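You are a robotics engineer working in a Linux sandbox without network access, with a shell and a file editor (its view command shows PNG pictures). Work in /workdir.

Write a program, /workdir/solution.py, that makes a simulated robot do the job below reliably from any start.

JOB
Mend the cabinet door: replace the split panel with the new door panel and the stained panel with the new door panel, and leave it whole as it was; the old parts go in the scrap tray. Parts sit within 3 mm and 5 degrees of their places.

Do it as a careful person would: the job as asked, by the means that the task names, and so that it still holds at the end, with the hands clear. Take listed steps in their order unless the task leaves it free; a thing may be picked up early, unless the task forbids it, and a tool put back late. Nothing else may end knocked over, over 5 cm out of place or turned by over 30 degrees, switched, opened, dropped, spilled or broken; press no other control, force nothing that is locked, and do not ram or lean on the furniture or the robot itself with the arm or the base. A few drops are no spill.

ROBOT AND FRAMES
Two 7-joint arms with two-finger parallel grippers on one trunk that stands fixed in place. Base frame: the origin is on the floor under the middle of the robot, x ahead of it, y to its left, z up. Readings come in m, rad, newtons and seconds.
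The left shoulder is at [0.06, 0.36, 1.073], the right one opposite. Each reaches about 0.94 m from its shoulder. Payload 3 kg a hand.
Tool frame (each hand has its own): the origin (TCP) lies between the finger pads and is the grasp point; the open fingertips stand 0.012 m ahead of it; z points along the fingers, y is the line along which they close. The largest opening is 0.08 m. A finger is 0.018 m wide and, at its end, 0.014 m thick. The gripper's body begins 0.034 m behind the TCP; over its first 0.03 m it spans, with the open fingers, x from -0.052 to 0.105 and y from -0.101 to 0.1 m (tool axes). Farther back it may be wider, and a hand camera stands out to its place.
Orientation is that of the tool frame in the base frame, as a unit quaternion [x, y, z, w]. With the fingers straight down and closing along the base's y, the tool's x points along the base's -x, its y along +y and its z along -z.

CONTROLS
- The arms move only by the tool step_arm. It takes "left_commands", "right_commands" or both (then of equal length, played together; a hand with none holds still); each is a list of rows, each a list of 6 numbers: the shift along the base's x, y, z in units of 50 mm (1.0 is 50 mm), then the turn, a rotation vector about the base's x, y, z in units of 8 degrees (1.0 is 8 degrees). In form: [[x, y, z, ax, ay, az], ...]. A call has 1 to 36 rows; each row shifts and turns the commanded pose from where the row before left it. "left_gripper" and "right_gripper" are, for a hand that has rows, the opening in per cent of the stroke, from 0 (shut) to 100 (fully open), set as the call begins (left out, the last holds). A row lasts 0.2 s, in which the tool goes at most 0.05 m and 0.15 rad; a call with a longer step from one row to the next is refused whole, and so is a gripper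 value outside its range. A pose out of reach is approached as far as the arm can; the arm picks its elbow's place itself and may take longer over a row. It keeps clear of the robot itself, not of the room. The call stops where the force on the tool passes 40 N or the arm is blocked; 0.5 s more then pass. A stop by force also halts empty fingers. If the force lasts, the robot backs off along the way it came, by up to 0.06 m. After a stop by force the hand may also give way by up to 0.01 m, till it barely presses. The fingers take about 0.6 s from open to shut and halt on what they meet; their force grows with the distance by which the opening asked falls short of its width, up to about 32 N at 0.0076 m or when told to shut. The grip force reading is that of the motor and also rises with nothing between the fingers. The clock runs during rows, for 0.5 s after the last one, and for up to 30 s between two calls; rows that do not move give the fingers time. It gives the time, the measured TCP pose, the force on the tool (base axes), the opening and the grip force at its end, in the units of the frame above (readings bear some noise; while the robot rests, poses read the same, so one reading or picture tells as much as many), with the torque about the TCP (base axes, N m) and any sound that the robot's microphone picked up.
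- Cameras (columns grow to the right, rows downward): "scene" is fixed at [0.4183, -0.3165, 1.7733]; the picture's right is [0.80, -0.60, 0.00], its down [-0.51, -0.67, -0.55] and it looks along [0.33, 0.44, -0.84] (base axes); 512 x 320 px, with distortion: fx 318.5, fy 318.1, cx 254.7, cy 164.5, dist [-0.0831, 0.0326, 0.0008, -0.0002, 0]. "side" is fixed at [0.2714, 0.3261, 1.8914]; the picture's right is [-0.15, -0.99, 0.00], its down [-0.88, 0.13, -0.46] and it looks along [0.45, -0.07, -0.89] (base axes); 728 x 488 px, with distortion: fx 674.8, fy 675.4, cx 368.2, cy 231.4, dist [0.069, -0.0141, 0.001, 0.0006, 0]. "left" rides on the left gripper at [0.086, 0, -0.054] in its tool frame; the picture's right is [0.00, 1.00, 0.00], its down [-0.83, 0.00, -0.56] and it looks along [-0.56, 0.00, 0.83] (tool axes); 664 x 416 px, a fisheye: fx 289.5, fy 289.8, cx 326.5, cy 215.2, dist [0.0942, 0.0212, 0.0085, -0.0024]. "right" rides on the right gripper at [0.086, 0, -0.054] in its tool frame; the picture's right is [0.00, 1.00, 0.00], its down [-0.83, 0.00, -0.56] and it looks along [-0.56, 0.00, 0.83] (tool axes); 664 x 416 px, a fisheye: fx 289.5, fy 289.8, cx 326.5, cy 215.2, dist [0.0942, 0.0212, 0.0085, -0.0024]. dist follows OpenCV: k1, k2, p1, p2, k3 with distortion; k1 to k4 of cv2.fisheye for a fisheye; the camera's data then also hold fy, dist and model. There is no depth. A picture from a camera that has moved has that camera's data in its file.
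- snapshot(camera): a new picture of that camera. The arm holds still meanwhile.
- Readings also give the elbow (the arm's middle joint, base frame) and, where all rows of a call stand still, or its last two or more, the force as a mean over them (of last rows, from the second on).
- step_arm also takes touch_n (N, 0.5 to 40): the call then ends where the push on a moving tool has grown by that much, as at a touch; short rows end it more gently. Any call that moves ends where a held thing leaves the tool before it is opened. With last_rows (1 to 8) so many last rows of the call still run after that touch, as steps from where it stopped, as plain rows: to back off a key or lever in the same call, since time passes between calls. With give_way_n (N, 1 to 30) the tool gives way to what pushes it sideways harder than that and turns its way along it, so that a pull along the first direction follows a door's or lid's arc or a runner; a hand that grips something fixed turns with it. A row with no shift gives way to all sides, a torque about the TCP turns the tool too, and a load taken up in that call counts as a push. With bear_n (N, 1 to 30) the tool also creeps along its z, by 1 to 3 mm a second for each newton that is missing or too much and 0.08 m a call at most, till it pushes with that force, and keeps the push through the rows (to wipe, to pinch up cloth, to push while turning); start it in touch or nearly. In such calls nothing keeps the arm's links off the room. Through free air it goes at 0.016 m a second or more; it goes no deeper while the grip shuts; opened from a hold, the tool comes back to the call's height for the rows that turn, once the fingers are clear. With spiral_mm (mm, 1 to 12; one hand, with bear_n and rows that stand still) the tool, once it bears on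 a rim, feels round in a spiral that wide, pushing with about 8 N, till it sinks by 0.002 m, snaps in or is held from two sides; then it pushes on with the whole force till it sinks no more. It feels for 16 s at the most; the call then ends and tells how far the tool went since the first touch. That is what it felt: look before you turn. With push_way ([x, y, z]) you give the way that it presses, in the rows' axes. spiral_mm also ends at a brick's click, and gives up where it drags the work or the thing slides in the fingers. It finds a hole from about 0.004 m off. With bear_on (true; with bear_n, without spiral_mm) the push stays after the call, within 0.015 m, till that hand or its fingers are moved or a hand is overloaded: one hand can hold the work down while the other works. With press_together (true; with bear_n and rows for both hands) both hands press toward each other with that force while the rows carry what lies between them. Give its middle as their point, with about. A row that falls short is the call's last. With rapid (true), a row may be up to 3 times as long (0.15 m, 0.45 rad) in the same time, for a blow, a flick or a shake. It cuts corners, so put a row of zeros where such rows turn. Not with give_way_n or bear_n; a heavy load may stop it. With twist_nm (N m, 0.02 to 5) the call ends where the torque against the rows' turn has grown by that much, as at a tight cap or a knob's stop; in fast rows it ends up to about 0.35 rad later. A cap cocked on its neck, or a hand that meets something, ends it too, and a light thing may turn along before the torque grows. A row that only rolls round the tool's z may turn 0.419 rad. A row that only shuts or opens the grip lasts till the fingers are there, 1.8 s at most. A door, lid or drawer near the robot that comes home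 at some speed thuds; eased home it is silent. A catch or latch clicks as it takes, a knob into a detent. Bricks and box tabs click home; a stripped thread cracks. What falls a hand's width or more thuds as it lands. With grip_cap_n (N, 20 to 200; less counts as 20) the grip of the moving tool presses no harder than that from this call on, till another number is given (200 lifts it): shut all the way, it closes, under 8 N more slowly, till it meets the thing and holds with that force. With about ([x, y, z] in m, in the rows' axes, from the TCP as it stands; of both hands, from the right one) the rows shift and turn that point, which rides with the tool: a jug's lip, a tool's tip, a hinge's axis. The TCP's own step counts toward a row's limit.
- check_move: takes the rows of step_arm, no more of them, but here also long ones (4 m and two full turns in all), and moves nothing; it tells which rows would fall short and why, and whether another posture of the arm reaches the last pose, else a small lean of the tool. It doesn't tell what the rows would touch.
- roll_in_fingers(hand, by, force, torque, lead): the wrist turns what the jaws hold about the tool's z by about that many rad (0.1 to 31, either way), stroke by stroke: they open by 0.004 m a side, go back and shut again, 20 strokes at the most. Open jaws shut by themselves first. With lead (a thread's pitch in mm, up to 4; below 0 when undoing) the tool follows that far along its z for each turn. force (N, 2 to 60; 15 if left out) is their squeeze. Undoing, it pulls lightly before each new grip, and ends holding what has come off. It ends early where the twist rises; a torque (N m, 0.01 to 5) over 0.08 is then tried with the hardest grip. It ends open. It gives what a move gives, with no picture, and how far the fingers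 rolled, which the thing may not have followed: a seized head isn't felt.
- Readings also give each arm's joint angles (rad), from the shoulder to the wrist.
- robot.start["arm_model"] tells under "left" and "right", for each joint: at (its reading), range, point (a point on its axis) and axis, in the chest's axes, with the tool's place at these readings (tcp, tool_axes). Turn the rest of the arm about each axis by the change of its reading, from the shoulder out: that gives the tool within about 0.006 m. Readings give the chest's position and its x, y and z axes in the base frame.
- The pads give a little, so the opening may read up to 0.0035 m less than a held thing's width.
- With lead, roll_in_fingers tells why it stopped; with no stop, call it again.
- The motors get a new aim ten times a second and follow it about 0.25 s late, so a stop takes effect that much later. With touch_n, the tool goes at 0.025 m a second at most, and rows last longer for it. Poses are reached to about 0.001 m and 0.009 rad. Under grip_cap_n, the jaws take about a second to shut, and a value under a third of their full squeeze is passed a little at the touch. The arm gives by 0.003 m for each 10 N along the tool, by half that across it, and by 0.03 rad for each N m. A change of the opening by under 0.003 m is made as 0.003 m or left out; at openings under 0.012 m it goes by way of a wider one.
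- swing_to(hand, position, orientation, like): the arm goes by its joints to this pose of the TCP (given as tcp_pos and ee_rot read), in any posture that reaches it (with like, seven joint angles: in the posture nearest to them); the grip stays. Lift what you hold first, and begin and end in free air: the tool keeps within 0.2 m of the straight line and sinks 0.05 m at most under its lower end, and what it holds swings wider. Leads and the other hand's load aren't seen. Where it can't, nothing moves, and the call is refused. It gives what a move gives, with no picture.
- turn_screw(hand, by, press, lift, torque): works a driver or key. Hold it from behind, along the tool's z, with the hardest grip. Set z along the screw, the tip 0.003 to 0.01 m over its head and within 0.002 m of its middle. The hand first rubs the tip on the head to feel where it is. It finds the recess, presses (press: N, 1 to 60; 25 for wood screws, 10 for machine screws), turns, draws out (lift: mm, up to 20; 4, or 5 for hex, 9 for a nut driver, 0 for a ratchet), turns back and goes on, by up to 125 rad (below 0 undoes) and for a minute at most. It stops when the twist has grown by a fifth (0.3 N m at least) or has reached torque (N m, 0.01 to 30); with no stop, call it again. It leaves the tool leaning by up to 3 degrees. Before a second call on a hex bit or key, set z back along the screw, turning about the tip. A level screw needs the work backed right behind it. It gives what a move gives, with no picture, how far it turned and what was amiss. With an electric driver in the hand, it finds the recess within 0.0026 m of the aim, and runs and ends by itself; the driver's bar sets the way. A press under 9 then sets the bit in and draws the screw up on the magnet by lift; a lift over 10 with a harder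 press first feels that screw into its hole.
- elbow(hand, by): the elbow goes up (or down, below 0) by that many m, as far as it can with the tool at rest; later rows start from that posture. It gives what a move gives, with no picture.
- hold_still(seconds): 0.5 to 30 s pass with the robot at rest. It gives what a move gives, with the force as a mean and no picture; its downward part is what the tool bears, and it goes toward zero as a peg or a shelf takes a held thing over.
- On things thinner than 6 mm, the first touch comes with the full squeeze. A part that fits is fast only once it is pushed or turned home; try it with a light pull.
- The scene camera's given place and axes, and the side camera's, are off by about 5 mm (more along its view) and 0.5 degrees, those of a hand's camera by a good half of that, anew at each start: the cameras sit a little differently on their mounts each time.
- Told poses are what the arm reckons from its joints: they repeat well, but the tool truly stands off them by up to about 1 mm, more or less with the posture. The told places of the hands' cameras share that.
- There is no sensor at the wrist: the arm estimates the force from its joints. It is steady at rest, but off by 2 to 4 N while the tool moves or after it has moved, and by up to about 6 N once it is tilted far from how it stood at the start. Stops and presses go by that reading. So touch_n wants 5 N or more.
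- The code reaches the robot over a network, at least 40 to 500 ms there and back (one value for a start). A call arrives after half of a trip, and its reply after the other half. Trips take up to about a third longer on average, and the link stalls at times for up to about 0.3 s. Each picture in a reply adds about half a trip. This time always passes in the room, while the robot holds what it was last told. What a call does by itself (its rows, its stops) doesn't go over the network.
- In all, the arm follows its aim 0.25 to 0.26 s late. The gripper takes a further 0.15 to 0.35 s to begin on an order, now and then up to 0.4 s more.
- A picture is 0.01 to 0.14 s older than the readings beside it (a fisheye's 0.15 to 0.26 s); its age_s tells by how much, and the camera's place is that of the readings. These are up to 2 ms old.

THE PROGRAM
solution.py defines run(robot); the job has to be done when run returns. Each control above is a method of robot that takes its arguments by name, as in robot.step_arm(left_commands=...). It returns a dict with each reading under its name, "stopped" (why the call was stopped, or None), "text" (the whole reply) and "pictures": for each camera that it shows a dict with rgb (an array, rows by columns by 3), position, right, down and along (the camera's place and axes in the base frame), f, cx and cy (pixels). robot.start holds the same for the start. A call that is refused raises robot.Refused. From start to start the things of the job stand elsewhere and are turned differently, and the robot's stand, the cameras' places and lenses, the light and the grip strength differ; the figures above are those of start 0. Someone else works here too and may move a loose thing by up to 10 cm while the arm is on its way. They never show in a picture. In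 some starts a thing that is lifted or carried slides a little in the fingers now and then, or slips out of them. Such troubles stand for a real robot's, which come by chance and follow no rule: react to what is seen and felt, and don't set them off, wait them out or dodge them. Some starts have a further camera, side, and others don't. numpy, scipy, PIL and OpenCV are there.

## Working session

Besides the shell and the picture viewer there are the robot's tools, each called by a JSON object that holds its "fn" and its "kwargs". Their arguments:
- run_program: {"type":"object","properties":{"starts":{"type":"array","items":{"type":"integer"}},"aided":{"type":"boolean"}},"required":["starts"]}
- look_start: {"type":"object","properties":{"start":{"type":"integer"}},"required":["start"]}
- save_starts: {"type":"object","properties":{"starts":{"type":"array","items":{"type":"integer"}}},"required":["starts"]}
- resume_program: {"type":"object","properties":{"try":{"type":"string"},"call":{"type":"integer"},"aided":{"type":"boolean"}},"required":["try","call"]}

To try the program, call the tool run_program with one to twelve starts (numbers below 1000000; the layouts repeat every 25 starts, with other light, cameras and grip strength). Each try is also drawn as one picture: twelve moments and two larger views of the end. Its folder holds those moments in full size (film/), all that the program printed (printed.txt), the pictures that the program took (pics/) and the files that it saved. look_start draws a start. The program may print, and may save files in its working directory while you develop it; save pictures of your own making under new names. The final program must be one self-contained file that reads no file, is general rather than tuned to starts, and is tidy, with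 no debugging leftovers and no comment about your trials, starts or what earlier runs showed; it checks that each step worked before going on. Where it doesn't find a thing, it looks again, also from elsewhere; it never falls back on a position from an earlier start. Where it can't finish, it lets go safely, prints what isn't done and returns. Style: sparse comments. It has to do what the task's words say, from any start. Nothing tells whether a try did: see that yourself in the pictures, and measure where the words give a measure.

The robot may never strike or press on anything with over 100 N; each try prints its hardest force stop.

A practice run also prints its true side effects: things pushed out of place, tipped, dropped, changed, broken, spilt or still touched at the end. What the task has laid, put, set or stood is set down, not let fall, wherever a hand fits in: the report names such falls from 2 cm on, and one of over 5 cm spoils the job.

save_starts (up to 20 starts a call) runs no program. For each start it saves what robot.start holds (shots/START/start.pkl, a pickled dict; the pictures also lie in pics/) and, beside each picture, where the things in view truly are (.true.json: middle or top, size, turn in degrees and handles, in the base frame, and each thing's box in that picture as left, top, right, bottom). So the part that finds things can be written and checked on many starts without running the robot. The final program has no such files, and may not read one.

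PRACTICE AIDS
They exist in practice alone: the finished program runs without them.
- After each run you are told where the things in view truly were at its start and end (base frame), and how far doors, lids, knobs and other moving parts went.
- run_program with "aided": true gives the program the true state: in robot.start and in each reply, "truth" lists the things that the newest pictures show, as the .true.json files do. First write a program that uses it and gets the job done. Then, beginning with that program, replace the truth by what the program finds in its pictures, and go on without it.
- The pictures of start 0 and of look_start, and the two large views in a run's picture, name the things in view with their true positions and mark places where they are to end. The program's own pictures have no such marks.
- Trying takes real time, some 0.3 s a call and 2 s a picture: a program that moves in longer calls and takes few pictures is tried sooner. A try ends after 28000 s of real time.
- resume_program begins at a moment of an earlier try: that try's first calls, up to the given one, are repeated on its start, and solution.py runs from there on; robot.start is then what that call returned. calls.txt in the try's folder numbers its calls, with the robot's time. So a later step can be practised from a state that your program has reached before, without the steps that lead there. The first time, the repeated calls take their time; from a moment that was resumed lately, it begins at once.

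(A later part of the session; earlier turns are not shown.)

```bash
cd /workdir && grep -n "" runs/082_start141/printed.txt | tail -60 | cut -c1-200; cat src/e_hand.py
```

```text
1:Stopped because a part is nowhere to be seen. Not done: scrap the stained panel, check the door.


# ---------------------------------------------------------------- handling

FINGERTIP = 0.0142
SPARE = 0.022
PEG_GRIP = shift(-0.0125, 0, 0.003) @ DOWN


def grips_from_top(solids, width, depths, offsets, tilts, tip=0):
    """Grips on the faces of an upright part, as (tool pose, width), the deepest and straightest first."""
    def cost(choice):
        depth, offset, tilt, yaw = choice
        return -250 * depth + 50 * abs(offset) + abs(tilt - 0.1) / 15 + yaw / 400

    part = Thing(solids, turn("x", tip))
    grips = [turn("z", yaw) @ shift(0, offset, part.points()[:, 2].max() - depth) @ turn("x", tilt) @ ALONG
             for depth, offset, tilt, yaw in sorted(product(depths, offsets, tilts, (0, 180)), key=cost)]
    return [(inv(part.pose) @ grip, width) for grip in grips if room([Thing(PALM, grip)], [part]) > 0.0015]


def peg_grip(yaw, tilt):
    """A grip on a lying peg, and the width that the fingers have to span."""
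    slant, tip = abs(np.sin(np.radians(yaw))), np.radians(tilt)
    x, width = (-0.0125, 0.0148) if slant < 0.1 else (-0.009, 0.023) if slant < 0.9 else (0.0005, 0.04)
    height = FINGERTIP * np.cos(tip) + 0.009 * abs(np.sin(tip)) - PEG_REST
    return shift(x, 0, height) @ turn("z", yaw) @ turn("y", tilt) @ DOWN, width


def squared(grip):
    """What a slanting grip on a peg becomes as the shutting pads turn the peg square to them."""
    yaw, pivot = np.degrees(np.arctan2(-grip[0, 1], grip[1, 1])), shift(*grip[:3, 3])
    return pivot @ turn("z", 180 * round(yaw / 180) - yaw) @ inv(pivot) @ grip


PEG_GRIPS = [peg_grip(yaw, tilt) for tilt in (0, -30, 30, -45, 45)
             for yaw in (0, 180, 90, -90, 30, -30, 150, -150, 50, -50, 130, -130)]
EDGE_GRIPS = [(turn("z", 180) @ shift(-0.0055, offset) @ turn("z", 15) @ turn("y", -90) @ ALONG, 0.041)
              for offset in (0, -0.015, 0.015)]
RAIL_GRIPS = grips_from_top(RAIL, 0.021, (0.025, 0.018, 0.012), (0, 0.03, -0.03, 0.075, -0.075), (0, 20)) + EDGE_GRIPS
PANEL_GRIPS = grips_from_top(PANEL, 0.012, (0.027, 0.023, 0.018, 0.012),
                             (0, 0.012, -0.012, 0.02, -0.02, 0.023, -0.023), (0, 12, 20, -12))
CROSS_GRIPS = [grip for tip in (90, -90)
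               for grip in grips_from_top(PANEL, 0.012, (0.025, 0.018), (0, 0.025, -0.025), (0,), tip)]
RIM_GRIPS = grips_from_top(PANEL, 0.006, (0.001, -0.002), (0, 0.01, -0.01, 0.02, -0.02), (0,))


class Handler(Scene):
    """Picking parts up and putting them down."""

    def suits(self, tool, gap, ignore=(), stretch=0.71, margin=0.001):
        return all(self.arm.reaches(T, stretch) and self.room_at(T, gap, ignore) > margin
                   for T in (tool, tool @ shift(z=-0.02), tool @ shift(z=-0.05)))

    def facings(self, part, seat, grip, width, margin=0.001, ways=(0, 180)):
        """The ways round in which a grip lets the hand take a part to its seat."""
        seat = raised(self.door @ seat, 0.04 * (width > 0.03))  # Under a rail's edge a finger needs room.
        return [T for T in turns(ways) if self.suits(seat @ T @ grip, width + SPARE, [part], margin=margin)]

    def choose(self, part, seat=None):
        """The best grip, width and opening, if any, that suit the part where it lies and at its seat."""
        if part.solids is PEG:
            if part.base is self.frame:
                return PEG_GRIP, 0.0145, 0.0145 + SPARE
            grips = PEG_GRIPS
        else:
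            fallen = part in self.panels and part.base is None
            grips = RAIL_GRIPS if part.solids is RAIL else PANEL_GRIPS + CROSS_GRIPS + RIM_GRIPS * fallen
            twins = turns((0, 180), "x", (0, 180) if part.solids is PANEL else (0,))
            part.pose = max((part.pose @ twin for twin in twins),
                            key=lambda T: 4 * T[2, 2] - 2 * T[0, 2] + T[0, 0] + T[2, 0])
        limits = (0.69, self.leeway), (0.708, self.leeway), (0.708, 0.002)
        for again, spare, way, (stretch, margin), (grip, width) in product((False, True), (SPARE, 0.008), (0, 180),
                                                                           limits, grips):
            if (again == any(grip is other for other in self.blocked)
                    and self.suits(part.pose @ grip, width + spare, [part], stretch, 0.002)
                    and (seat is None or self.facings(part, seat, grip, width, margin, [way]))):
                return grip, width, width + spare
        return None

    def take(self, part, grip, width):
        """Count a part as held if the shut fingers stand as far apart as it is wide."""
        if part.solids is PEG and self.arm.gap < 0.018:
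            grip, width = squared(grip), 0.0145
        if abs(self.arm.gap - width) < 0.003:
            part.base, part.local, self.held, self.held_gap = self.arm, inv(grip), part, self.arm.gap
            self.heading.rest_on(self.arm if part is self.rail else None)
            self.blocked = []
        return self.held is part

    def grasp(self, part, seat=None):
        def plan():
            choice = self.choose(part, seat)
            if not choice:
                raise Miss("a part lies where the fingers cannot take it")
            return choice

        def hover():
            grip, _, opening = plan()
            return part.pose @ grip @ shift(z=-0.065), opening

        arm = self.arm
        self.find(part)
        view = self.approach(part.base or part, hover)
        if (part.base is self.stand
                and share(fit([(view, part)], {part: (0.7, 5, 0.5, 0, 0.7, 0.7)}, self.things)) < 0.35):
            self.lose(part)
            raise Miss("a new panel is not in the stand")
        if part.base is self.frame and part.solids is PEG:
            self.standing_out(part, view)
        self.realign(*hover())
        grip, width, opening = plan()
        tool = part.pose @ grip
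        note('grip', mm(grip @ inv(ALONG)), width, round(opening, 3))
        arm.travel(tool @ shift(z=-0.04), pace=0.01, opening=opening)
        if arm.move(tool, pace=0.004, touch_n=9) or apart(arm.pose, tool)[0] < 0.002:
            arm.grip(0)
            if self.take(part, grip, width):
                return
        if arm.gap < 0.003:
            self.lose(part)
        else:
            self.blocked.append(grip)
        arm.grip(opening)
        arm.travel(tool @ shift(z=-0.065), pace=0.01)
        raise Miss("the fingers missed the part")

    def pick(self, part, seat=None):
        """Have a part in the hand, clear of everything."""
        if self.held is not part:
            self.grasp(part, seat)
            if not self.shove(raised(part.pose, self.clear_height(part, part.pose)), pace=0.006):
                raise Miss("a part caught as it was lifted")

    def shove(self, *goals, **options):
        """Move the held part through some poses. True if nothing stopped it."""
        done = self.arm.move(*[goal @ inv(self.held.local) for goal in goals], **options)
        self.check_grip()
        return done

    def bring(self, goal):
        local = self.held.local
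        self.go(goal @ inv(local))
        if self.held.local is not local:
            self.go(goal @ inv(self.held.local))

    def let_go(self, base=None):
        self.release(self.held, base)
        self.arm.grip(self.arm.gap + SPARE)
        self.arm.travel(self.arm.aim @ shift(z=-0.06), pace=0.01)

    def resting_places(self, part):
        if part.solids is PANEL:
            return [self.stand.pose @ seat @ T for T in turns((0, 180)) for seat in STAND_SEATS]
        if part.solids is RAIL:
            stance = shift(z=0.021) if self.arm.gap < 0.03 else shift(z=0.0105) @ turn("y", -90)
            return [self.bench @ shift(-0.123, y) @ T @ stance
                    for T in turns((0, 180)) for y in (0, -0.03, 0.03, -0.06, 0.06, -0.09, 0.09)]
        side = SIDES[self.pegs.index(part)]
        spots = [(-0.097, 0.225), (-0.115, 0.225), (-0.097, 0.26),
                 *product((-0.08, -0.122), (0.16, 0.12, 0.08, 0.05, 0.2))]
        places = [self.bench @ shift(x, side * y, PEG_REST) for x, y in spots]
        return sorted(places,
                      key=lambda place: -min(self.room_at(place @ PEG_GRIPS[0][0] @ shift(z=-0.008), 0.037), 0.0095))

    def set_down(self):
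        """Put the held part on the first of its resting places that is free."""
        part, arm = self.held, self.arm

        def tool_at(place):
            tool = place @ inv(part.local)
            return raised(tool, max(0, self.bench[2, 3] + FINGERTIP - tool[2, 3]))

        for place in self.resting_places(part):
            if (self.room_for(part, place) < (0.0005 if part.solids is PANEL else 0.004)
                    or not self.suits(tool_at(place), arm.gap + SPARE)):
                continue
            above = raised(place, max(self.clear_height(part, place), 0.035))
            self.bring(above)
            if part.solids is not PANEL:
                self.gauge([self.look()])
            tool = tool_at(place)
            if arm.move(above @ inv(part.local), raised(tool, 0.01), pace=0.005, touch_n=8):
                arm.move(tool, pace=0.002, touch_n=7)
            self.check_grip()
            if arm.pose[2, 3] > tool[2, 3] + 0.004:
                self.shove(above, pace=0.005)
                continue
            self.let_go()
            part.pose = place
            score = self.match(part, [self.look()])
            note('match set', round(score, 2), mm(inv(place) @ part.pose))
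            if score < 0.5:
                self.hunt(part)
            return
        raise Trouble("there is no free place to put a part down")

    def standing_out(self, peg, view):
        """How far a peg in the door stands out of its seat."""
        seat = PEG_SEATS[self.pegs.index(peg)]
        score = best_fit(peg, self.berths(peg),
                         lambda: share(fit([(view, peg)], {peg: (3, 0, 0, 0, 0, 0)}, self.things)))
        note('peg out', round(score, 2), mm(inv(seat) @ peg.local)[0])
        if score < 0.3:
            self.lose(peg)
            raise Miss("a peg is not in its hole")
        return seat[0, 3] - peg.local[0, 3]

    def stand_down(self):
        """Put down whatever is held, and take the hand away."""
        arm = self.arm
        with suppress(Trouble):
            if self.held:
                self.set_down()
        with suppress(Trouble):
            if self.held:
                arm.move(raised(arm.aim, self.bench[2, 3] - arm.aim[2, 3]), pace=0.004, touch_n=6)
                self.let_go()
            arm.travel(raised(arm.aim, max(0, 1.08 - arm.aim[2, 3])), pace=0.02)
```

```bash
cd /workdir && cat src/e2_fallen.py src/f_job.py
```

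```text
# ---------------------------------------------------------------- parts that have fallen flat

BRINK_GRIPS = grips_from_top(PANEL, 0.012, (0.022, 0.017, 0.012), (0, 0.012, -0.012), (0, 15, -15))
PRESSES = [turn("z", yaw) @ shift(near, 0, height) @ turn("y", tilt) @ DOWN
           for tilt, near, height in ((0, 0, 0.0105), (20, 0.008, 0.013), (32, 0.018, 0.0137))
           for yaw in range(0, 360, 20)]


class Retriever(Handler):
    """Getting hold of parts that have fallen flat."""

    def half(self, part):
        return PANEL_HALF if part.solids is PANEL else RAIL_HALF

    def stance(self, part):
        """The opening of the fingers as they press on a part."""
        return 0.04 if part.solids is PANEL else 0.012

    def inland(self, pose):
        """How far a pose lies behind the bench's front edge."""
        return carry(inv(self.bench), pose[:3, 3])[0] - BENCH_EDGE

    def footprint(self, pose):
        """Axes on the bench under a lying part, with x along the part's z."""
        pose = pose @ turn("z", 180 * (pose[2, 0] > 0)) @ turn("y", -90)
        return raised(level(pose), self.bench[2, 3] - pose[2, 3])

    def flattened(self, part, pose):
        return self.footprint(pose) @ shift(z=self.half(part)[0]) @ turn("y", 90)

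    def free(self, arm, part, tool, gap, margin):
        """Whether a hand can work at a pose close to the bench."""
        bodies = (arm.body(raised(tool, z), gap) for z in (0, 0.05, 0.1))
        return (arm.reaches(tool, 0.712 - margin) and arm.reaches(raised(tool, 0.05), 0.712 - margin)
                and all(room(body, self.without(part)) > margin and room_among(body, self.clutter) > margin
                        for body in bodies))

    def brink_grips(self, arm, panel, pose, margin):
        """The grips of a level hand on a lying panel that overhangs the bench's front edge."""
        others = self.without(panel) + [Thing(BENCH, self.bench)]
        for (grip, _), twin in product(BRINK_GRIPS, turns([0], "x", (0, 180))) if self.inland(pose) < 0.03 else []:
            tool = self.flattened(panel, pose) @ twin @ grip
            across, _, ahead = carry(inv(tool), arm.shoulder)
            # The wrist bends this far only when the hand is turned towards its camera's side.
            if (tool[0, 2] > 0.75 and 18 < np.degrees(np.arctan2(across, -ahead)) < 70 and arm.reaches(tool)
                    and room(arm.body(tool, 0.034), others) > margin):
                yield inv(pose) @ tool

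    def takeable(self, arm, part, pose, margin):
        if part.solids is PANEL:
            return any(True for _ in self.brink_grips(arm, part, pose, 1.5 * margin - 0.002))
        return any(self.free(arm, part, self.flattened(part, pose) @ turn("z", 180) @ grip, width + SPARE, margin)
                   and self.facings(part, RAIL_SEAT, grip, width) for grip, width in EDGE_GRIPS)

    def pressing(self, part, pose, press):
        """The tool pose with the fingertips on the middle of a lying part."""
        top = pose[2, 3] + 1 / max(abs(pose[2, :3]) / self.half(part))
        return raised(self.footprint(pose), top - self.bench[2, 3]) @ press

    def way_out(self, part, arms):
        """An arm, and the shortest way over the bench to where the part lies flat and that arm can take it."""
        start, pivot, flat = part.pose, shift(*part.pose[:3, 3]), self.lies_flat(part)
        twists, limit = ((-1, 0, 1), 0.016) if part.solids is PANEL else ((0,), 0.025)
        queue, ways = [(2 * k, (k, 0, 0, 0), None, -1) for k in range(len(arms))], {None: []}
        while queue:
            cost, node, parent, least = heappop(queue)
            if node in ways:
                continue
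            arm, (k, x, y, twist) = arms[node[0]], node
            pose = shift(0.01 * x, 0.015 * y) @ pivot @ turn("z", 15 * twist) @ inv(pivot) @ start
            over = max(0, min(limit, self.inland(start)) - self.inland(pose))
            pose = shift(over) @ pose
            gap = min(self.room_for(part, pose), room_among([Thing(part.solids, pose)], self.clutter))
            if (gap < least or over > 0.009
                    or parent and (np.linalg.norm(self.beyond - pose[:3, 3], axis=1) < 0.025).any()):
                continue
            ways[node] = ways[parent] + [pose]
            if not any(self.free(arm, part, self.pressing(part, pose, press), self.stance(part), 0.004)
                       for press in PRESSES):
                continue
            if parent and (self.takeable(arm, part, pose, 0.007) if flat
                           else self.room_for(part, self.flattened(part, pose)) > 0.006):
                return arm, ways[node]
            for dx, dy, turned in product((-1, 0, 1), (-1, 0, 1), twists):
                if abs(twist + turned) < 7:
                    length = np.linalg.norm((dx, dy, turned)) + 0.8 * dx + (gap < 0.002) * (5 + 20 * abs(turned))
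                    onward = k, x + dx, y + dy, twist + turned
                    heappush(queue, (cost + length, onward, node, min(0.004, gap - 0.0005)))
        raise Trouble("a fallen part is out of reach")

    def lies_flat(self, part):
        return abs(part.pose[2, 0]) > 0.99 and part.pose[2, 3] < self.bench[2, 3] + self.half(part)[0] + 0.005

    def drag(self, part, arm, way):
        """Press on a lying part and slide it as far along its way as one hold allows."""
        def stretch(press):
            return list(takewhile(lambda tool: self.free(arm, part, tool, self.stance(part), 0.004),
                                  (self.pressing(part, pose, press) for pose in way)))

        press = max(PRESSES, key=lambda press: len(stretch(press)))
        path = stretch(press)
        note('locate drag', arm.name, len(way), len(path), mm(inv(DOWN) @ press), mm(self.footprint(way[0])), mm(self.footprint(way[len(path) - 1])))
        self.work_with(arm)
        self.go(raised(path[0], 0.05), self.stance(part))
        if self.match(part, [self.look()]) < 0.45:
            return self.hunt(part)
        first = self.pressing(part, part.pose, press)
        if apart(first, path[0])[0] > 0.015:
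            return
        arm.travel(raised(first, 0.015), pace=0.01)
        arm.move(raised(first, -0.006), pace=0.002, touch_n=7)
        before, under = self.flattened(part, part.pose), inv(arm.pose)
        arm.move(*[raised(tool, arm.aim[2, 3] - tool[2, 3]) for tool in 3 * [first] + path[1:]],
                 pace=0.006, wait=1, bear_n=10, push_way=[0, 0, -1])
        after, arm.aim = self.flattened(part, arm.pose @ under @ before), arm.pose
        arm.travel(raised(arm.aim, 0.05), pace=0.01)
        view = self.look()
        lagging = [blend(after, before, lag) for lag in (0, 0.15, 0.3, 0.6)]
        guesses = lagging + [shift(*after[:3, 3] - T[:3, 3]) @ T for T in lagging[1:]]
        if best_fit(part, guesses, lambda: self.match(part, [view], (8, 8, 2, 3, 3, 8)), 0.75) < 0.58:
            self.hunt(part)

    def take_at_brink(self, panel, arm):
        grip = next(self.brink_grips(arm, panel, panel.pose, 0.002))
        tool = raised(panel.pose @ grip, 0.001)
        note('locate brink', arm.name, round(1000 * self.inland(panel.pose)), mm(tool), mm(grip))
        self.work_with(arm)
        self.go(tool @ shift(z=-0.045), 0.034)
        if arm.move(tool, pace=0.003, touch_n=8) or apart(arm.pose, tool)[0] < 0.005:
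            arm.grip(0)
            if self.take(panel, grip, 0.012):
                self.shove(raised(panel.pose, 0.11), pace=0.008)
                return
        self.lose(panel)
        arm.grip(0.034)
        arm.travel(tool @ shift(z=-0.045), pace=0.005)
        raise Miss("a lying panel did not come up")

    def hooks(self, panel):
        """The ways to tip a leaning panel up with one finger: the tool poses, and the grip that ends them."""
        for under, twist, yaw, offset in product((6.5, 4.5), turns([0], "x", (0, 90)), (0, 180), (0, 0.015, -0.015)):
            top = (abs(twist[:3, :3]) @ PANEL_HALF)[2]
            twin = max((twist @ T for T in turns((0, 180), "x", (0, 180))),
                       key=lambda T: (panel.pose @ T)[2, [0, 2]].sum())
            foot, grip = panel.pose @ twin @ shift(z=-top), turn("z", yaw) @ shift(0, offset, top - 0.025) @ ALONG
            rise = np.degrees(np.arctan2(foot[2, 0], foot[2, 2])) - 27
            last = foot @ turn("y", rise) @ shift(z=top) @ grip
            ledge = carry(last, [0, 0.02 * np.sign(-grip[0, 1]), PAD_Z[0]])
            path = [shift(*carry(foot @ turn("y", angle), [-0.003, grip[1, 3], 2 * top - 0.007]) - ledge) @ last
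                    for angle in np.linspace(-under, rise, 5)]
            if (5 < rise < 52 and abs(foot[2, 1]) < 0.3
                    and self.suits(path[0], 0.04, stretch=0.7) and self.suits(last, 0.04, [panel])):
                yield path + [path[-1] @ shift(z=0.0135), last], twin @ grip

    def hook(self, panel):
        def plan():
            for found in self.hooks(panel):
                return found
            raise Miss("there is no room to tip a panel up")

        arm = self.arm
        self.approach(panel, lambda: (plan()[0][0] @ shift(z=-0.06), 0.04))
        path, grip = plan()
        note('locate hook', mm(path[0]))
        arm.travel(path[0] @ shift(z=-0.035), pace=0.01)
        if arm.move(*path[:-1], pace=0.003, touch_n=10):
            arm.move(path[-1], pace=0.005, opening=0, wait=4)
            if self.take(panel, grip, 0.012):
                self.shove(raised(panel.pose, 0.03), pace=0.006)
                return
        arm.grip(0.04)
        arm.travel(arm.aim @ shift(z=-0.06), pace=0.01)
        raise Miss("a leaning panel did not come up")

    def crosswise(self):
        """Whether the held panel is held by a long edge."""
        return abs(self.held.local[2, 1]) > 0.8

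    def swings(self, panel, seat):
        """Tool poses that stand a panel on its long edge, and then go round to its short edge."""
        spots = [self.bench @ shift(BENCH_EDGE + 0.075, y) @ turn("z", yaw)
                 for y in np.arange(0.44, -0.3, -0.03) for yaw in (0, 180)]
        for spot, (grip, width), twin in product(spots, PANEL_GRIPS, turns((0, 180), "x", (0, 180))):
            held = inv(panel.local @ twin)
            pose = spot @ shift(z=PANEL_HALF[1]) @ turn("z", 90) @ turn("x", -90 * np.sign(held[1, 2]))
            first, last = pose @ held, pose @ grip
            corner = shift(*last[:3, 3] - first[:3, 3]) @ first
            if (held[0, 1] * grip[0, 1] > 0 and last[2, 3] - pose[2, 3] > 0.019 and grip[2, 3] > 0.031
                    and last[0, 2] > 0.7 and last[2, 2] < 0.01
                    and self.room_for(panel, pose) > 0.02 and self.facings(panel, seat, grip, width, 0.003)
                    and all(self.suits(T, 0.022, stretch=0.7, margin=0.004)
                            for T in (first, blend(corner, last, 0.5), last))):
                yield first, corner, last, grip

    def turn_upright(self, panel, seat):
        for first, corner, last, grip in self.swings(panel, seat):
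            note('locate swing', mm(first), mm(last), mm(grip @ inv(ALONG)))
            self.go(raised(first, 0.02))
            self.arm.move(raised(first, -0.008), pace=0.002, touch_n=6)
            self.check_grip()
            self.arm.grip(0.02)
            self.arm.move(corner, pace=0.005)
            self.arm.travel(last)
            self.arm.grip(0)
            panel.local, self.held_gap = inv(grip), self.arm.gap
            self.shove(raised(panel.pose, 0.04), pace=0.006)
            return
        raise Trouble("there is no free place to turn a panel round")

    def find_groove(self, rail):
        """Tell a lying rail's lower edge by the notches beside its tenons."""
        vote = 0
        for end in SIDES:
            hovers = [self.footprint(rail.pose) @ shift(0, end * 0.13, z) @ T @ DOWN
                      for z in (0.08, 0.14, 0.22) for T in turns((0, 180))]
            for tool in [T for T in hovers if self.suits(T, 0.08, margin=0.01)][:1]:
                self.go(tool, 0.08)
                view = self.look()
                self.match(rail, [view])
                red = 2 * view.map("red")[1::3, 1::3] - 1
                for sign, twin in zip(SIDES, turns([0], "x", (0, 180))):
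                    shown = view.backdrop(self.without(rail) + [Thing(RAIL, rail.pose @ twin)])[1] == "red"
                    vote += sign * np.sum(red * shown[:red.shape[0], :red.shape[1]])
                note('locate groove', round(vote, 1))
        rail.pose = rail.pose @ turn("x", 180 * (vote < 0))

    def retrieve(self, part, seat):
        """Bring a fallen panel or rail to where it can be gripped."""
        arms = [self.cell.left] + [self.cell.right] * (part in self.panels)
        for _ in range(8):
            if self.lies_flat(part):
                part.pose = self.flattened(part, part.pose)
            if part.solids is RAIL and abs(part.pose[2, 2]) < 0.7:
                self.find_groove(part)
            elif part.solids is RAIL:
                part.pose = part.pose @ turn("x", 180 * (part.pose[2, 2] < 0))
            if part.solids is PANEL and any(self.hooks(part)):
                return self.hook(part)
            if part.solids is PANEL and self.lies_flat(part):
                for arm in arms:
                    if self.takeable(arm, part, part.pose, 0.003):
                        return self.take_at_brink(part, arm)
            elif self.choose(part, seat):
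                return
            if part in self.panels and self.rail.base is not self.frame:
                raise Trouble("a fallen panel has to wait till the rail is off the bench")
            self.drag(part, *self.way_out(part, arms))

    def pick(self, part, seat=None):
        self.find(part)
        if part.base is None and part.solids is not PEG:
            self.retrieve(part, seat)
        super().pick(part, seat)
        if part in self.spares and self.crosswise():
            self.turn_upright(part, seat)


# ---------------------------------------------------------------- the job

LEAN = 30
SWAY = (0.0012, 0, 0), (0, 0.0012, 0)


class Job(Retriever):
    def persist(self, step, *arguments):
        """Carry a step out, from wherever an earlier attempt left things."""
        self.blocked, self.leeway = [], 0.004
        for attempt in range(8):
            try:
                if not self.held:
                    self.work_with(self.cell.left)
                return step(*arguments, attempt)
            except Miss as miss:
                note('MISS', step.__name__, miss)
                last = miss
        raise Trouble(last)

    def aside(self, attempt):
        """A different small offset for each attempt at a narrow fit."""
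        return 0.0012 * np.array([(0, 0), (0.5, -1), (-0.5, 1), (0, 0), (-1, -0.5), (1, 0.5), (0, -2), (0, 2)][attempt])

    def find_damage(self, attempt):
        """The seats of the split and the stained panel."""
        view = self.look_at_front((0, 0.04, -0.04)[attempt % 3])
< truncated lines 287-342 >
...012 * any(abs(y - taken) < 0.042 + half[1])) @ turn("z", yaw)
            if (abs(carry(foot, lattice((0, -2 * half[2] - 0.01), (-half[1], half[1]), 0))) < (0.082, 0.095, 1)).all():
                yield tray @ foot

    def lay_down_path(self, foot, local, height, low):
        """Tool poses: with the panel leaning on its foot, then as the open lower finger lets it sink."""
        path = [foot @ shift(z=0.002) @ turn("y", -LEAN) @ shift(z=height / 2) @ inv(local)]
        start = inv(foot) @ path[0]
        ledge = carry(start, [0, 0.04 * np.sign(-start[0, 1]), PAD_Z[0]])
        radius, first = np.hypot(ledge[0], ledge[2]), np.arctan2(-ledge[0], ledge[2])
        for angle in np.linspace(first, np.arccos(low / radius), 4)[1:]:
            path.append(foot @ shift(-radius * np.sin(angle) - ledge[0], 0, radius * np.cos(angle) - ledge[2]) @ start)
        pivot = foot @ shift(-radius * np.sin(angle), 0, radius * np.cos(angle))
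        overhang = max(height - radius, 0)
        return path + [pivot @ shift(-0.013 - overhang, 0, 0.002) @ turn("y", 7) @ inv(pivot) @ path[-1]]

    def hanging_panel(self):
        """A box round the held panel, about in line with the fingers: its pose in the hand and its half sizes."""
        twins = [self.held.local @ T for T in turns((0, 180), "x", (0, 90, 180, 270))]
        local = min(twins, key=lambda T: T[2, 2] - self.arm.side * T[0, 1])
        tip = np.degrees(np.arcsin(local[2, 1]))
        local = local @ turn("x", tip - np.clip(tip, -8, 8))
        return local, abs(inv(local) @ self.held.local)[:3, :3] @ PANEL_HALF

    def carry_low(self):
        """Carry the held panel along the door's front, just above the bench and behind the rail."""
        def lane(y, height):
            local, half = self.hanging_panel()
            return self.bench @ shift(-0.092, y, height) @ turn("y", -13) @ shift(z=half[2]) @ inv(local)

        panel, first = self.held, np.clip(carry(inv(self.bench), self.held.pose[:3, 3])[1], -0.11, 0.03)
        self.approach(self.rail, lambda: [lane(first, 0.065)])
        for height in 0.012, 0.026:
            path = [lane(y, height) for y in np.linspace(first, -0.11, 9)]
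            if all(self.suits(T, self.arm.gap, margin=0.004) and self.room_for(panel, T @ panel.local) > 0.004
                   for T in path):
                note('lane', height)
                if self.arm.move(path[0], pace=0.005, touch_n=8):
                    self.arm.travel(path[-1], pace=0.03)
                self.check_grip()
                break
        self.go(lane(-0.25, 0.066))

    def scrap_plan(self):
        """The tool's path that lays the held panel in the tray, and where the panel will then lie."""
        local, half = self.hanging_panel()
        for stretch, low, foot in product((0.7, 0.71), (0.029, 0.033, 0.04, 0.05), list(self.scrap_places(half))):
            path = self.lay_down_path(foot, local, 2 * half[2], low)
            if (all(self.arm.reaches(T, stretch) for T in path + [raised(path[0], 0.08)])
                    and all(self.room_at(T, 0.08, ignore=self.panels) > 0.002 for T in path)):
                note('locate scrap', low, mm(inv(self.tray.pose) @ foot), stretch)
                lying = foot @ shift(0.0145 - half[2], 0, PANEL_HALF[0]) @ turn("y", -90)
                return path, lying @ inv(local) @ self.held.local
        raise Trouble("the scrap tray is out of reach")

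    def shows_in_tray(self, panel):
        """Search a picture of the tray's floor for an old panel's blemish."""
        before, view = panel.pose, self.look()
        places = [self.tray.pose @ shift(x, y, 0.014) @ turn("z", yaw) @ turn("y", 90)
                  for x, y, yaw in mesh((-0.036, 0.036, 7), (-0.06, 0.06, 11), range(0, 180, 15))]
        for panel.pose in sorted(places,
                                 key=lambda place: apart(place, before)[0] - 0.2 * abs(place[:3, 2] @ before[:3, 2])):
            if self.recognise(panel, [view]) > 0.92:
                note('match tray', round(self.recognise(panel, [view]), 2), mm(inv(before) @ panel.pose)[:3])
                return True
        note('locate tray: not in it')
        panel.pose = before
        return False

    def in_tray(self, panel):
        if panel not in self.things:
            self.go(shift(*self.tray.pose[:3, 3]) @ shift(-0.13, 0.05, 0.2) @ DOWN, 0.08)
            if self.shows_in_tray(panel):
                self.things.append(panel)
        self.find(panel)
        if self.within_tray(panel):
            panel.rest_on(self.tray)
        return panel.base is self.tray

    def scrap(self, index, attempt):
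        def hover():
            return [raised(self.scrap_plan()[0][0], 0.065)]

        panel, seat = self.panels[index], PANEL_SEATS[index]
        if panel.base is None and not attempt:
            self.lose(panel)
        if self.in_tray(panel):
            return
        self.pick(panel)
        if np.linalg.norm((panel.pose - self.door @ seat)[:2, 3]) < 0.02:
            self.inspect(attempt)
        if carry(inv(self.bench), panel.pose[:3, 3])[1] > -0.18:
            self.carry_low()
        self.approach(self.tray, hover)
        if self.arm is self.cell.left and (attempt or self.held_gap < 0.008) and self.inspect(attempt):
            self.go(*hover())
        arm, (path, lying) = self.arm, self.scrap_plan()
        if arm.move(raised(path[0], 0.012), pace=0.01, touch_n=8):
            arm.move(path[0], pace=0.002, touch_n=6)
        self.check_grip()
        note('feed tray', round(1000 * (arm.pose[2, 3] - path[0][2, 3]), 1))
        if arm.pose[2, 3] > path[0][2, 3] + 0.03:
            arm.travel(raised(path[0], 0.08), pace=0.01)
            raise Miss("the panel does not come down in the tray")
        self.release(panel)
        for opening in 0.03, 0.055, 0.08:
            arm.move(opening=opening, wait=1)
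        arm.move(*path[1:], pace=0.004, touch_n=10, wait=2)
        arm.travel(raised(arm.aim, 0.09), pace=0.02)
        panel.pose = lying
        if not self.shows_in_tray(panel):
            self.lose(panel)
        if not self.in_tray(panel):
            raise Miss("an old panel is not in the tray")

    # Closing it

    def settle(self, seat, goal, height, slack):
        """Let go of the held part if it is down in its seat; otherwise take it out again."""
        part = self.held
        short = part.pose[2, 3] - goal[2, 3]
        note('feed short', round(short * 1000, 1))
        if short > slack:
            self.shove(raised(part.pose, height - short), pace=0.005)
            raise Miss("the part caught on its way in")
        if self.arm.gap > 0.03:  # The lower fingertip lets the rail down in front of the panels.
            self.arm.grip(self.arm.gap + 0.008)
            back = self.arm.aim @ shift(z=-0.014)
            self.arm.move(back, raised(back, -0.018), pace=0.003, touch_n=8)
        self.let_go(self.frame)
        part.local = seat

    def seated(self, part, seat, view):
        """Whether a view of the door's front shows a part down in its seat."""
        score = best_fit(part, [self.frame.pose @ raised(seat, height) for height in (0, 0.007, 0.016)],
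                         lambda: share(fit([(view, part)], {part: (0, 0.5, 4, 2, 0, 0)}, self.things)))
        proud = part.points()[:, 2].max() - Thing(part.solids, seat, self.frame).points()[:, 2].max()
        note('seated', round(score, 2), mm(inv(seat) @ part.local), round(1000 * proud, 1))
        if score < 0.35:
            self.lose(part)
        return score >= 0.35 and proud < 0.0035

    def fit_panel(self, panel, index, attempt):
        seat = PANEL_SEATS[index]
        self.pick(panel, seat)
        goal, side = self.line_up(seat, attempt), np.sign(seat[1, 3])
        # The panel's foot passes the stile's top, the muntins' tops and the end of the stile's slot.
        entries = [(0.149, 0.141, 0), (0.113, 0.106, 0.0003), (0.106, 0.098, -0.0008)] if side else [(0.113, 0.104, 0)]
        aim, path = shift(*self.aside(attempt)) @ goal, []
        for top, bottom, y in entries:
            first, last = shift(0, side * y, top) @ aim, shift(0, side * y, bottom) @ aim
            path += [first] + wiggle(first, last, *SWAY)
        self.arm.travel(raised(path[0], 0.005) @ inv(panel.local), pace=0.01)
        self.shove(*path, raised(aim, -0.0015), pace=0.003, touch_n=9)
        self.settle(seat, goal, entries[0][0] + 0.005, 0.0045)
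        if not self.seated(panel, seat, self.look_at_front(seat[1, 3])):
            raise Miss("a new panel is not down in its seat")
        panel.local = seat

    def fit_rail(self, attempt):
        rail = self.rail
        self.pick(rail, RAIL_SEAT)
        as_before = rail.pose[:3, 1] @ self.heading.pose[:3, 1] > 0
        goal = self.line_up(RAIL_SEAT, attempt, (0, 180) if as_before else (180, 0))
        aim = shift(self.aside(attempt)[0]) @ self.frame.pose @ RAIL_SEAT
        facing, short = inv(self.frame.pose @ RAIL_SEAT) @ goal, 0.028 * (self.arm.gap > 0.03)

        def pose(y, height, tilt):
            return aim @ shift(0, y, height) @ turn("x", tilt) @ facing

        # One end goes in first and is drawn against its stile, which lines the other end up.
        self.arm.travel(pose(0.003, 0.059, 3) @ inv(rail.local), pace=0.01)
        if self.shove(*wiggle(pose(0.003, 0.055, 3), pose(0.003, 0.046, 3), *SWAY),
                      pose(0.003, 0.042, 3), pace=0.002, touch_n=9):
            self.shove(pose(-0.0018, 0.042, 3), pace=0.0006, touch_n=6)
            y = carry(inv(aim), rail.pose[:3, 3])[1] - 0.0005
            note('rail y', round(y * 1000, 1))
            self.shove(*wiggle(pose(y, 0.042, 3), pose(y, 0.035, 0), SWAY[0], (0, 0, 0)),
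                       pose(y + 0.0005, short - 0.0015, 0), pace=0.002, touch_n=12)
        self.gauge([self.look()])
        self.settle(RAIL_SEAT, raised(goal, short), 0.06 - short, 0.002)
        if not self.seated(rail, RAIL_SEAT, self.look_at_front()):
            raise Miss("the rail is not down in its seat")
        rail.local = RAIL_SEAT
        if self.heading.pose[1, 1] < 0 and attempt < 6:
            raise Miss("the rail went in the wrong way round")

    def start_peg(self, peg):
        """Take a peg from the bench and push it into its hole as far as the grip will. True if it snapped home."""
        arm, seat = self.arm, PEG_SEATS[self.pegs.index(peg)]
        self.pick(peg)
        if apart(peg.local, inv(PEG_GRIP))[1] > 20:
            self.set_down()
            raise Miss("a peg had to be taken anew")
        self.bring(self.door @ seat @ shift(-0.036))
        self.gauge([self.look()])
        hole = self.frame.pose @ seat

        def depth():
            return carry(inv(hole), peg.pose[:3, 3])[0]

        def along(distance):
            return shift(*distance * hole[:3, 0]) @ peg.pose

        arm.travel(hole @ shift(-0.025) @ inv(peg.local), pace=0.006)
        self.shove(*wiggle(hole @ shift(-0.022), hole @ shift(-0.011), SWAY[1], (0, 0, 0.0012)),
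                   hole @ shift(-0.008), pace=0.002, touch_n=9)
        for _ in range(2):
            if depth() < -0.0105:
                arm.move(wait=2, bear_n=9, spiral_mm=3, push_way=hole[:3, 0].tolist())
        self.check_grip()
        note('peg depth', round(depth() * 1000, 1))
        if depth() < -0.0115:
            self.shove(along(-0.032 - depth()), pace=0.004)
            raise Miss("a peg does not enter its hole")
        self.shove(along(0.003 - depth()), pace=0.0015, touch_n=12)
        snapped = arm.heard("snap")
        note('snap', snapped)
        self.shove(along(-0.0015), pace=0.003)
        self.let_go(self.frame)
        return snapped

    def fit_peg(self, peg, attempt):
        arm, seat = self.arm, PEG_SEATS[self.pegs.index(peg)]
        snapped = not self.in_hole(peg) and self.start_peg(peg)
        above = raised(self.door @ seat @ PEG_GRIP, 0.055)
        self.go(above, 0.036)
        # The side of the shut fingers presses it home.
        home, back = self.frame.pose @ seat @ shift(-0.029, 0, 0.003), self.standing_out(peg, self.look()) + 0.008
        self.go(home @ shift(-back, 0, 0.03) @ DOWN, 0)
        if arm.move(home @ shift(-back) @ DOWN, pace=0.004, touch_n=8):
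            arm.move(home @ shift(0.009) @ DOWN, pace=0.0015, touch_n=min(28 + 5 * attempt, 38))
            snapped |= arm.heard("snap")
            note('snap', arm.heard("snap"))
        arm.travel(home @ shift(-back, 0, 0.01) @ DOWN, pace=0.005)
        self.go(above, 0.036)
        if self.standing_out(peg, self.look()) > (0.0015 if snapped or attempt > 1 else 0):
            raise Miss("a peg does not go home")

    def check_door(self, attempt):
        view = self.look_at_front((0, 0.04, -0.04)[attempt % 3], 0.14)
        marks = [marking(view, Thing(PANEL, self.frame.pose @ seat)) for seat in PANEL_SEATS]
        note('marks', np.round(marks, 3))
        if max(marks) > MARKED:
            raise Miss("a panel in the door does not look sound")

    def steps(self):
        """The job's steps, as (what it is, method, arguments)."""
        split, stained = self.persist(self.find_damage)
        first, second = sorted(self.spares, key=lambda p: p.pose[0, 3])
        return [("draw the first peg", self.draw_peg, self.pegs[0]),
                ("draw the second peg", self.draw_peg, self.pegs[1]),
                ("lift the rail off", self.lift_rail),
                ("scrap the split panel", self.scrap, split),
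                ("fit the first new panel", self.fit_panel, first, split),
                ("scrap the stained panel", self.scrap, stained),
                ("fit the second new panel", self.fit_panel, second, stained),
                ("put the rail back", self.fit_rail),
                ("put the first peg back", self.fit_peg, self.pegs[0]),
                ("put the second peg back", self.fit_peg, self.pegs[1]),
                ("check the door", self.check_door)]

    def can_wait(self, step, *arguments):
        """Whether a step that is held up may be left till the others are done."""
        return not self.held and (step == self.fit_peg or step == self.scrap and not self.panels[arguments[0]].base)

    def mend(self):
        steps, waiting = [("find the parts and mend the door",)], 0
        try:
            self.persist(self.survey)
            steps = self.steps()
            while steps:
                try:
                    self.persist(*steps[0][1:])
                    steps, waiting = steps[1:], 0
                except Trouble:
                    note('MISS waits', __import__('sys').exc_info()[1])
                    if waiting + 2 >= len(steps) or not self.can_wait(*steps[0][1:]):
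                        raise
                    steps, waiting = steps[1:-1] + [steps[0], steps[-1]], waiting + 1
        except Trouble as trouble:
            self.stand_down()
            print(f"Stopped because {trouble}. Not done: {', '.join(step[0] for step in steps)}.")


def run(robot):
    Job(robot).mend()
```

```bash
cd /workdir && cat lg.sh; ls runs/082_start141; sed -n 20,100p src/f_job.py
```

```text
#!/bin/bash
# lg.sh RUN [from [to]] : log without plain travels
awk -v a=${2:-0} -v b=${3:-99999} '/^#/{n=substr($1,2)+0} n>=a&&n<=b' runs/$1/log.txt | sed 's/ hardest press of base, trunk or arm so far: [0-9]* N//; s/stopped in row [0-9]* ([a-z]* hand): the force on the tool changed.*/TOUCH/; s/; the commanded.*//; s/:[0-9]*//g; s/<persist//' | awk '!/^#/ || !/travel<go|travel<inspect/ || /stopped|leant|heard/' | sed 's/  */ /g' | cut -c1-170
calls.txt
film
film.png
log.pkl
log.txt
pics
printed.txt
solution.py
                last = miss
        raise Trouble(last)

    def aside(self, attempt):
        """A different small offset for each attempt at a narrow fit."""
        return 0.0012 * np.array([(0, 0), (0.5, -1), (-0.5, 1), (0, 0), (-1, -0.5), (1, 0.5), (0, -2), (0, 2)][attempt])

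    def find_damage(self, attempt):
        """The seats of the split and the stained panel."""
        view = self.look_at_front((0, 0.04, -0.04)[attempt % 3])
        marks = [marking(view, panel) for panel in self.panels]
        note('marks', np.round(marks, 3), 'door', mm(self.door), 'mounts', mm(self.arm.mount.pose), mm(self.eye.mount.pose))
        sound, split, stained = np.argsort(marks)
        if not marks[sound] < MARKED < marks[split]:
            raise Miss("the damaged panels cannot be told from the sound one")
        self.blemishes = {panel: blemish(view, panel) for panel in self.panels}
        return split, stained

    # Opening the door

    def in_hole(self, peg):
        if peg is not self.held:
            self.find(peg)
            x, y, z = carry(inv(self.frame.pose @ PEG_SEATS[self.pegs.index(peg)]), peg.pose[:3, 3])
            peg.rest_on(self.frame if x > -0.02 and np.hypot(y, z) < 0.006 else None)
        return peg.base is self.frame

    def draw_peg(self, peg, attempt):
        if self.in_hole(peg):
            self.grasp(peg)
            if not self.shove(self.door @ PEG_SEATS[self.pegs.index(peg)] @ shift(-0.032), pace=0.003):
                self.let_go(self.frame)
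                raise Miss("a peg does not come out")
        self.pick(peg)
        self.set_down()

    def lift_rail(self, attempt):
        self.find(self.rail)
        if self.held or self.rail.pose[2, 3] > self.bench[2, 3] + 0.07:
            self.pick(self.rail)
            self.set_down()

    def line_up(self, seat, attempt, ways=(0, 180)):
        """Bring the held part over its seat and measure it there. Gives its pose when seated."""
        part = self.held

        def fitting():
            return self.facings(part, seat, inv(part.local), self.arm.gap, ways=ways)

        facing = (fitting() + [np.eye(4)])[0]
        self.bring(raised(self.door @ seat @ facing, self.clear_height(part, self.door @ seat, 0.028)))
        if not self.inspect(attempt):
            raise Miss("the held part cannot be made out")
        if not any(np.allclose(T, facing) for T in fitting()):
            self.set_down()
            self.leeway = 0.006
            raise Miss("the part had shifted in the fingers")
        return self.frame.pose @ seat @ facing

    def scrap_places(self, half):
        """Where the foot of a panel with these half sizes can go in the tray, the best place first."""
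        tray = self.tray.pose @ turn("z", 180 * (self.tray.pose[0, 0] < 0))
        taken = np.array([carry(inv(tray), p.pose[:3, 3])[1] for p in self.panels if p.base is self.tray])
        rows = sorted((0.047, 0, -0.047, 0.024, -0.024), key=lambda y: np.maximum(0, 0.09 - abs(y - taken)).sum())
        for yaw, y, x in product((0, -10, -20, 10, 20), rows, (0.066, 0.058, 0.035)):
            foot = shift(x, y, TRAY_FLOOR + 0.012 * any(abs(y - taken) < 0.042 + half[1])) @ turn("z", yaw)
            if (abs(carry(foot, lattice((0, -2 * half[2] - 0.01), (-half[1], half[1]), 0))) < (0.082, 0.095, 1)).all():
                yield tray @ foot

    def lay_down_path(self, foot, local, height, low):
        """Tool poses: with the panel leaning on its foot, then as the open lower finger lets it sink."""
        path = [foot @ shift(z=0.002) @ turn("y", -LEAN) @ shift(z=height / 2) @ inv(local)]
        start = inv(foot) @ path[0]
        ledge = carry(start, [0, 0.04 * np.sign(-start[0, 1]), PAD_Z[0]])
        radius, first = np.hypot(ledge[0], ledge[2]), np.arctan2(-ledge[0], ledge[2])
        for angle in np.linspace(first, np.arccos(low / radius), 4)[1:]:
            path.append(foot @ shift(-radius * np.sin(angle) - ledge[0], 0, radius * np.cos(angle) - ledge[2]) @ start)
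        pivot = foot @ shift(-radius * np.sin(angle), 0, radius * np.cos(angle))
        overhang = max(height - radius, 0)
        return path + [pivot @ shift(-0.013 - overhang, 0, 0.002) @ turn("y", 7) @ inv(pivot) @ path[-1]]
```

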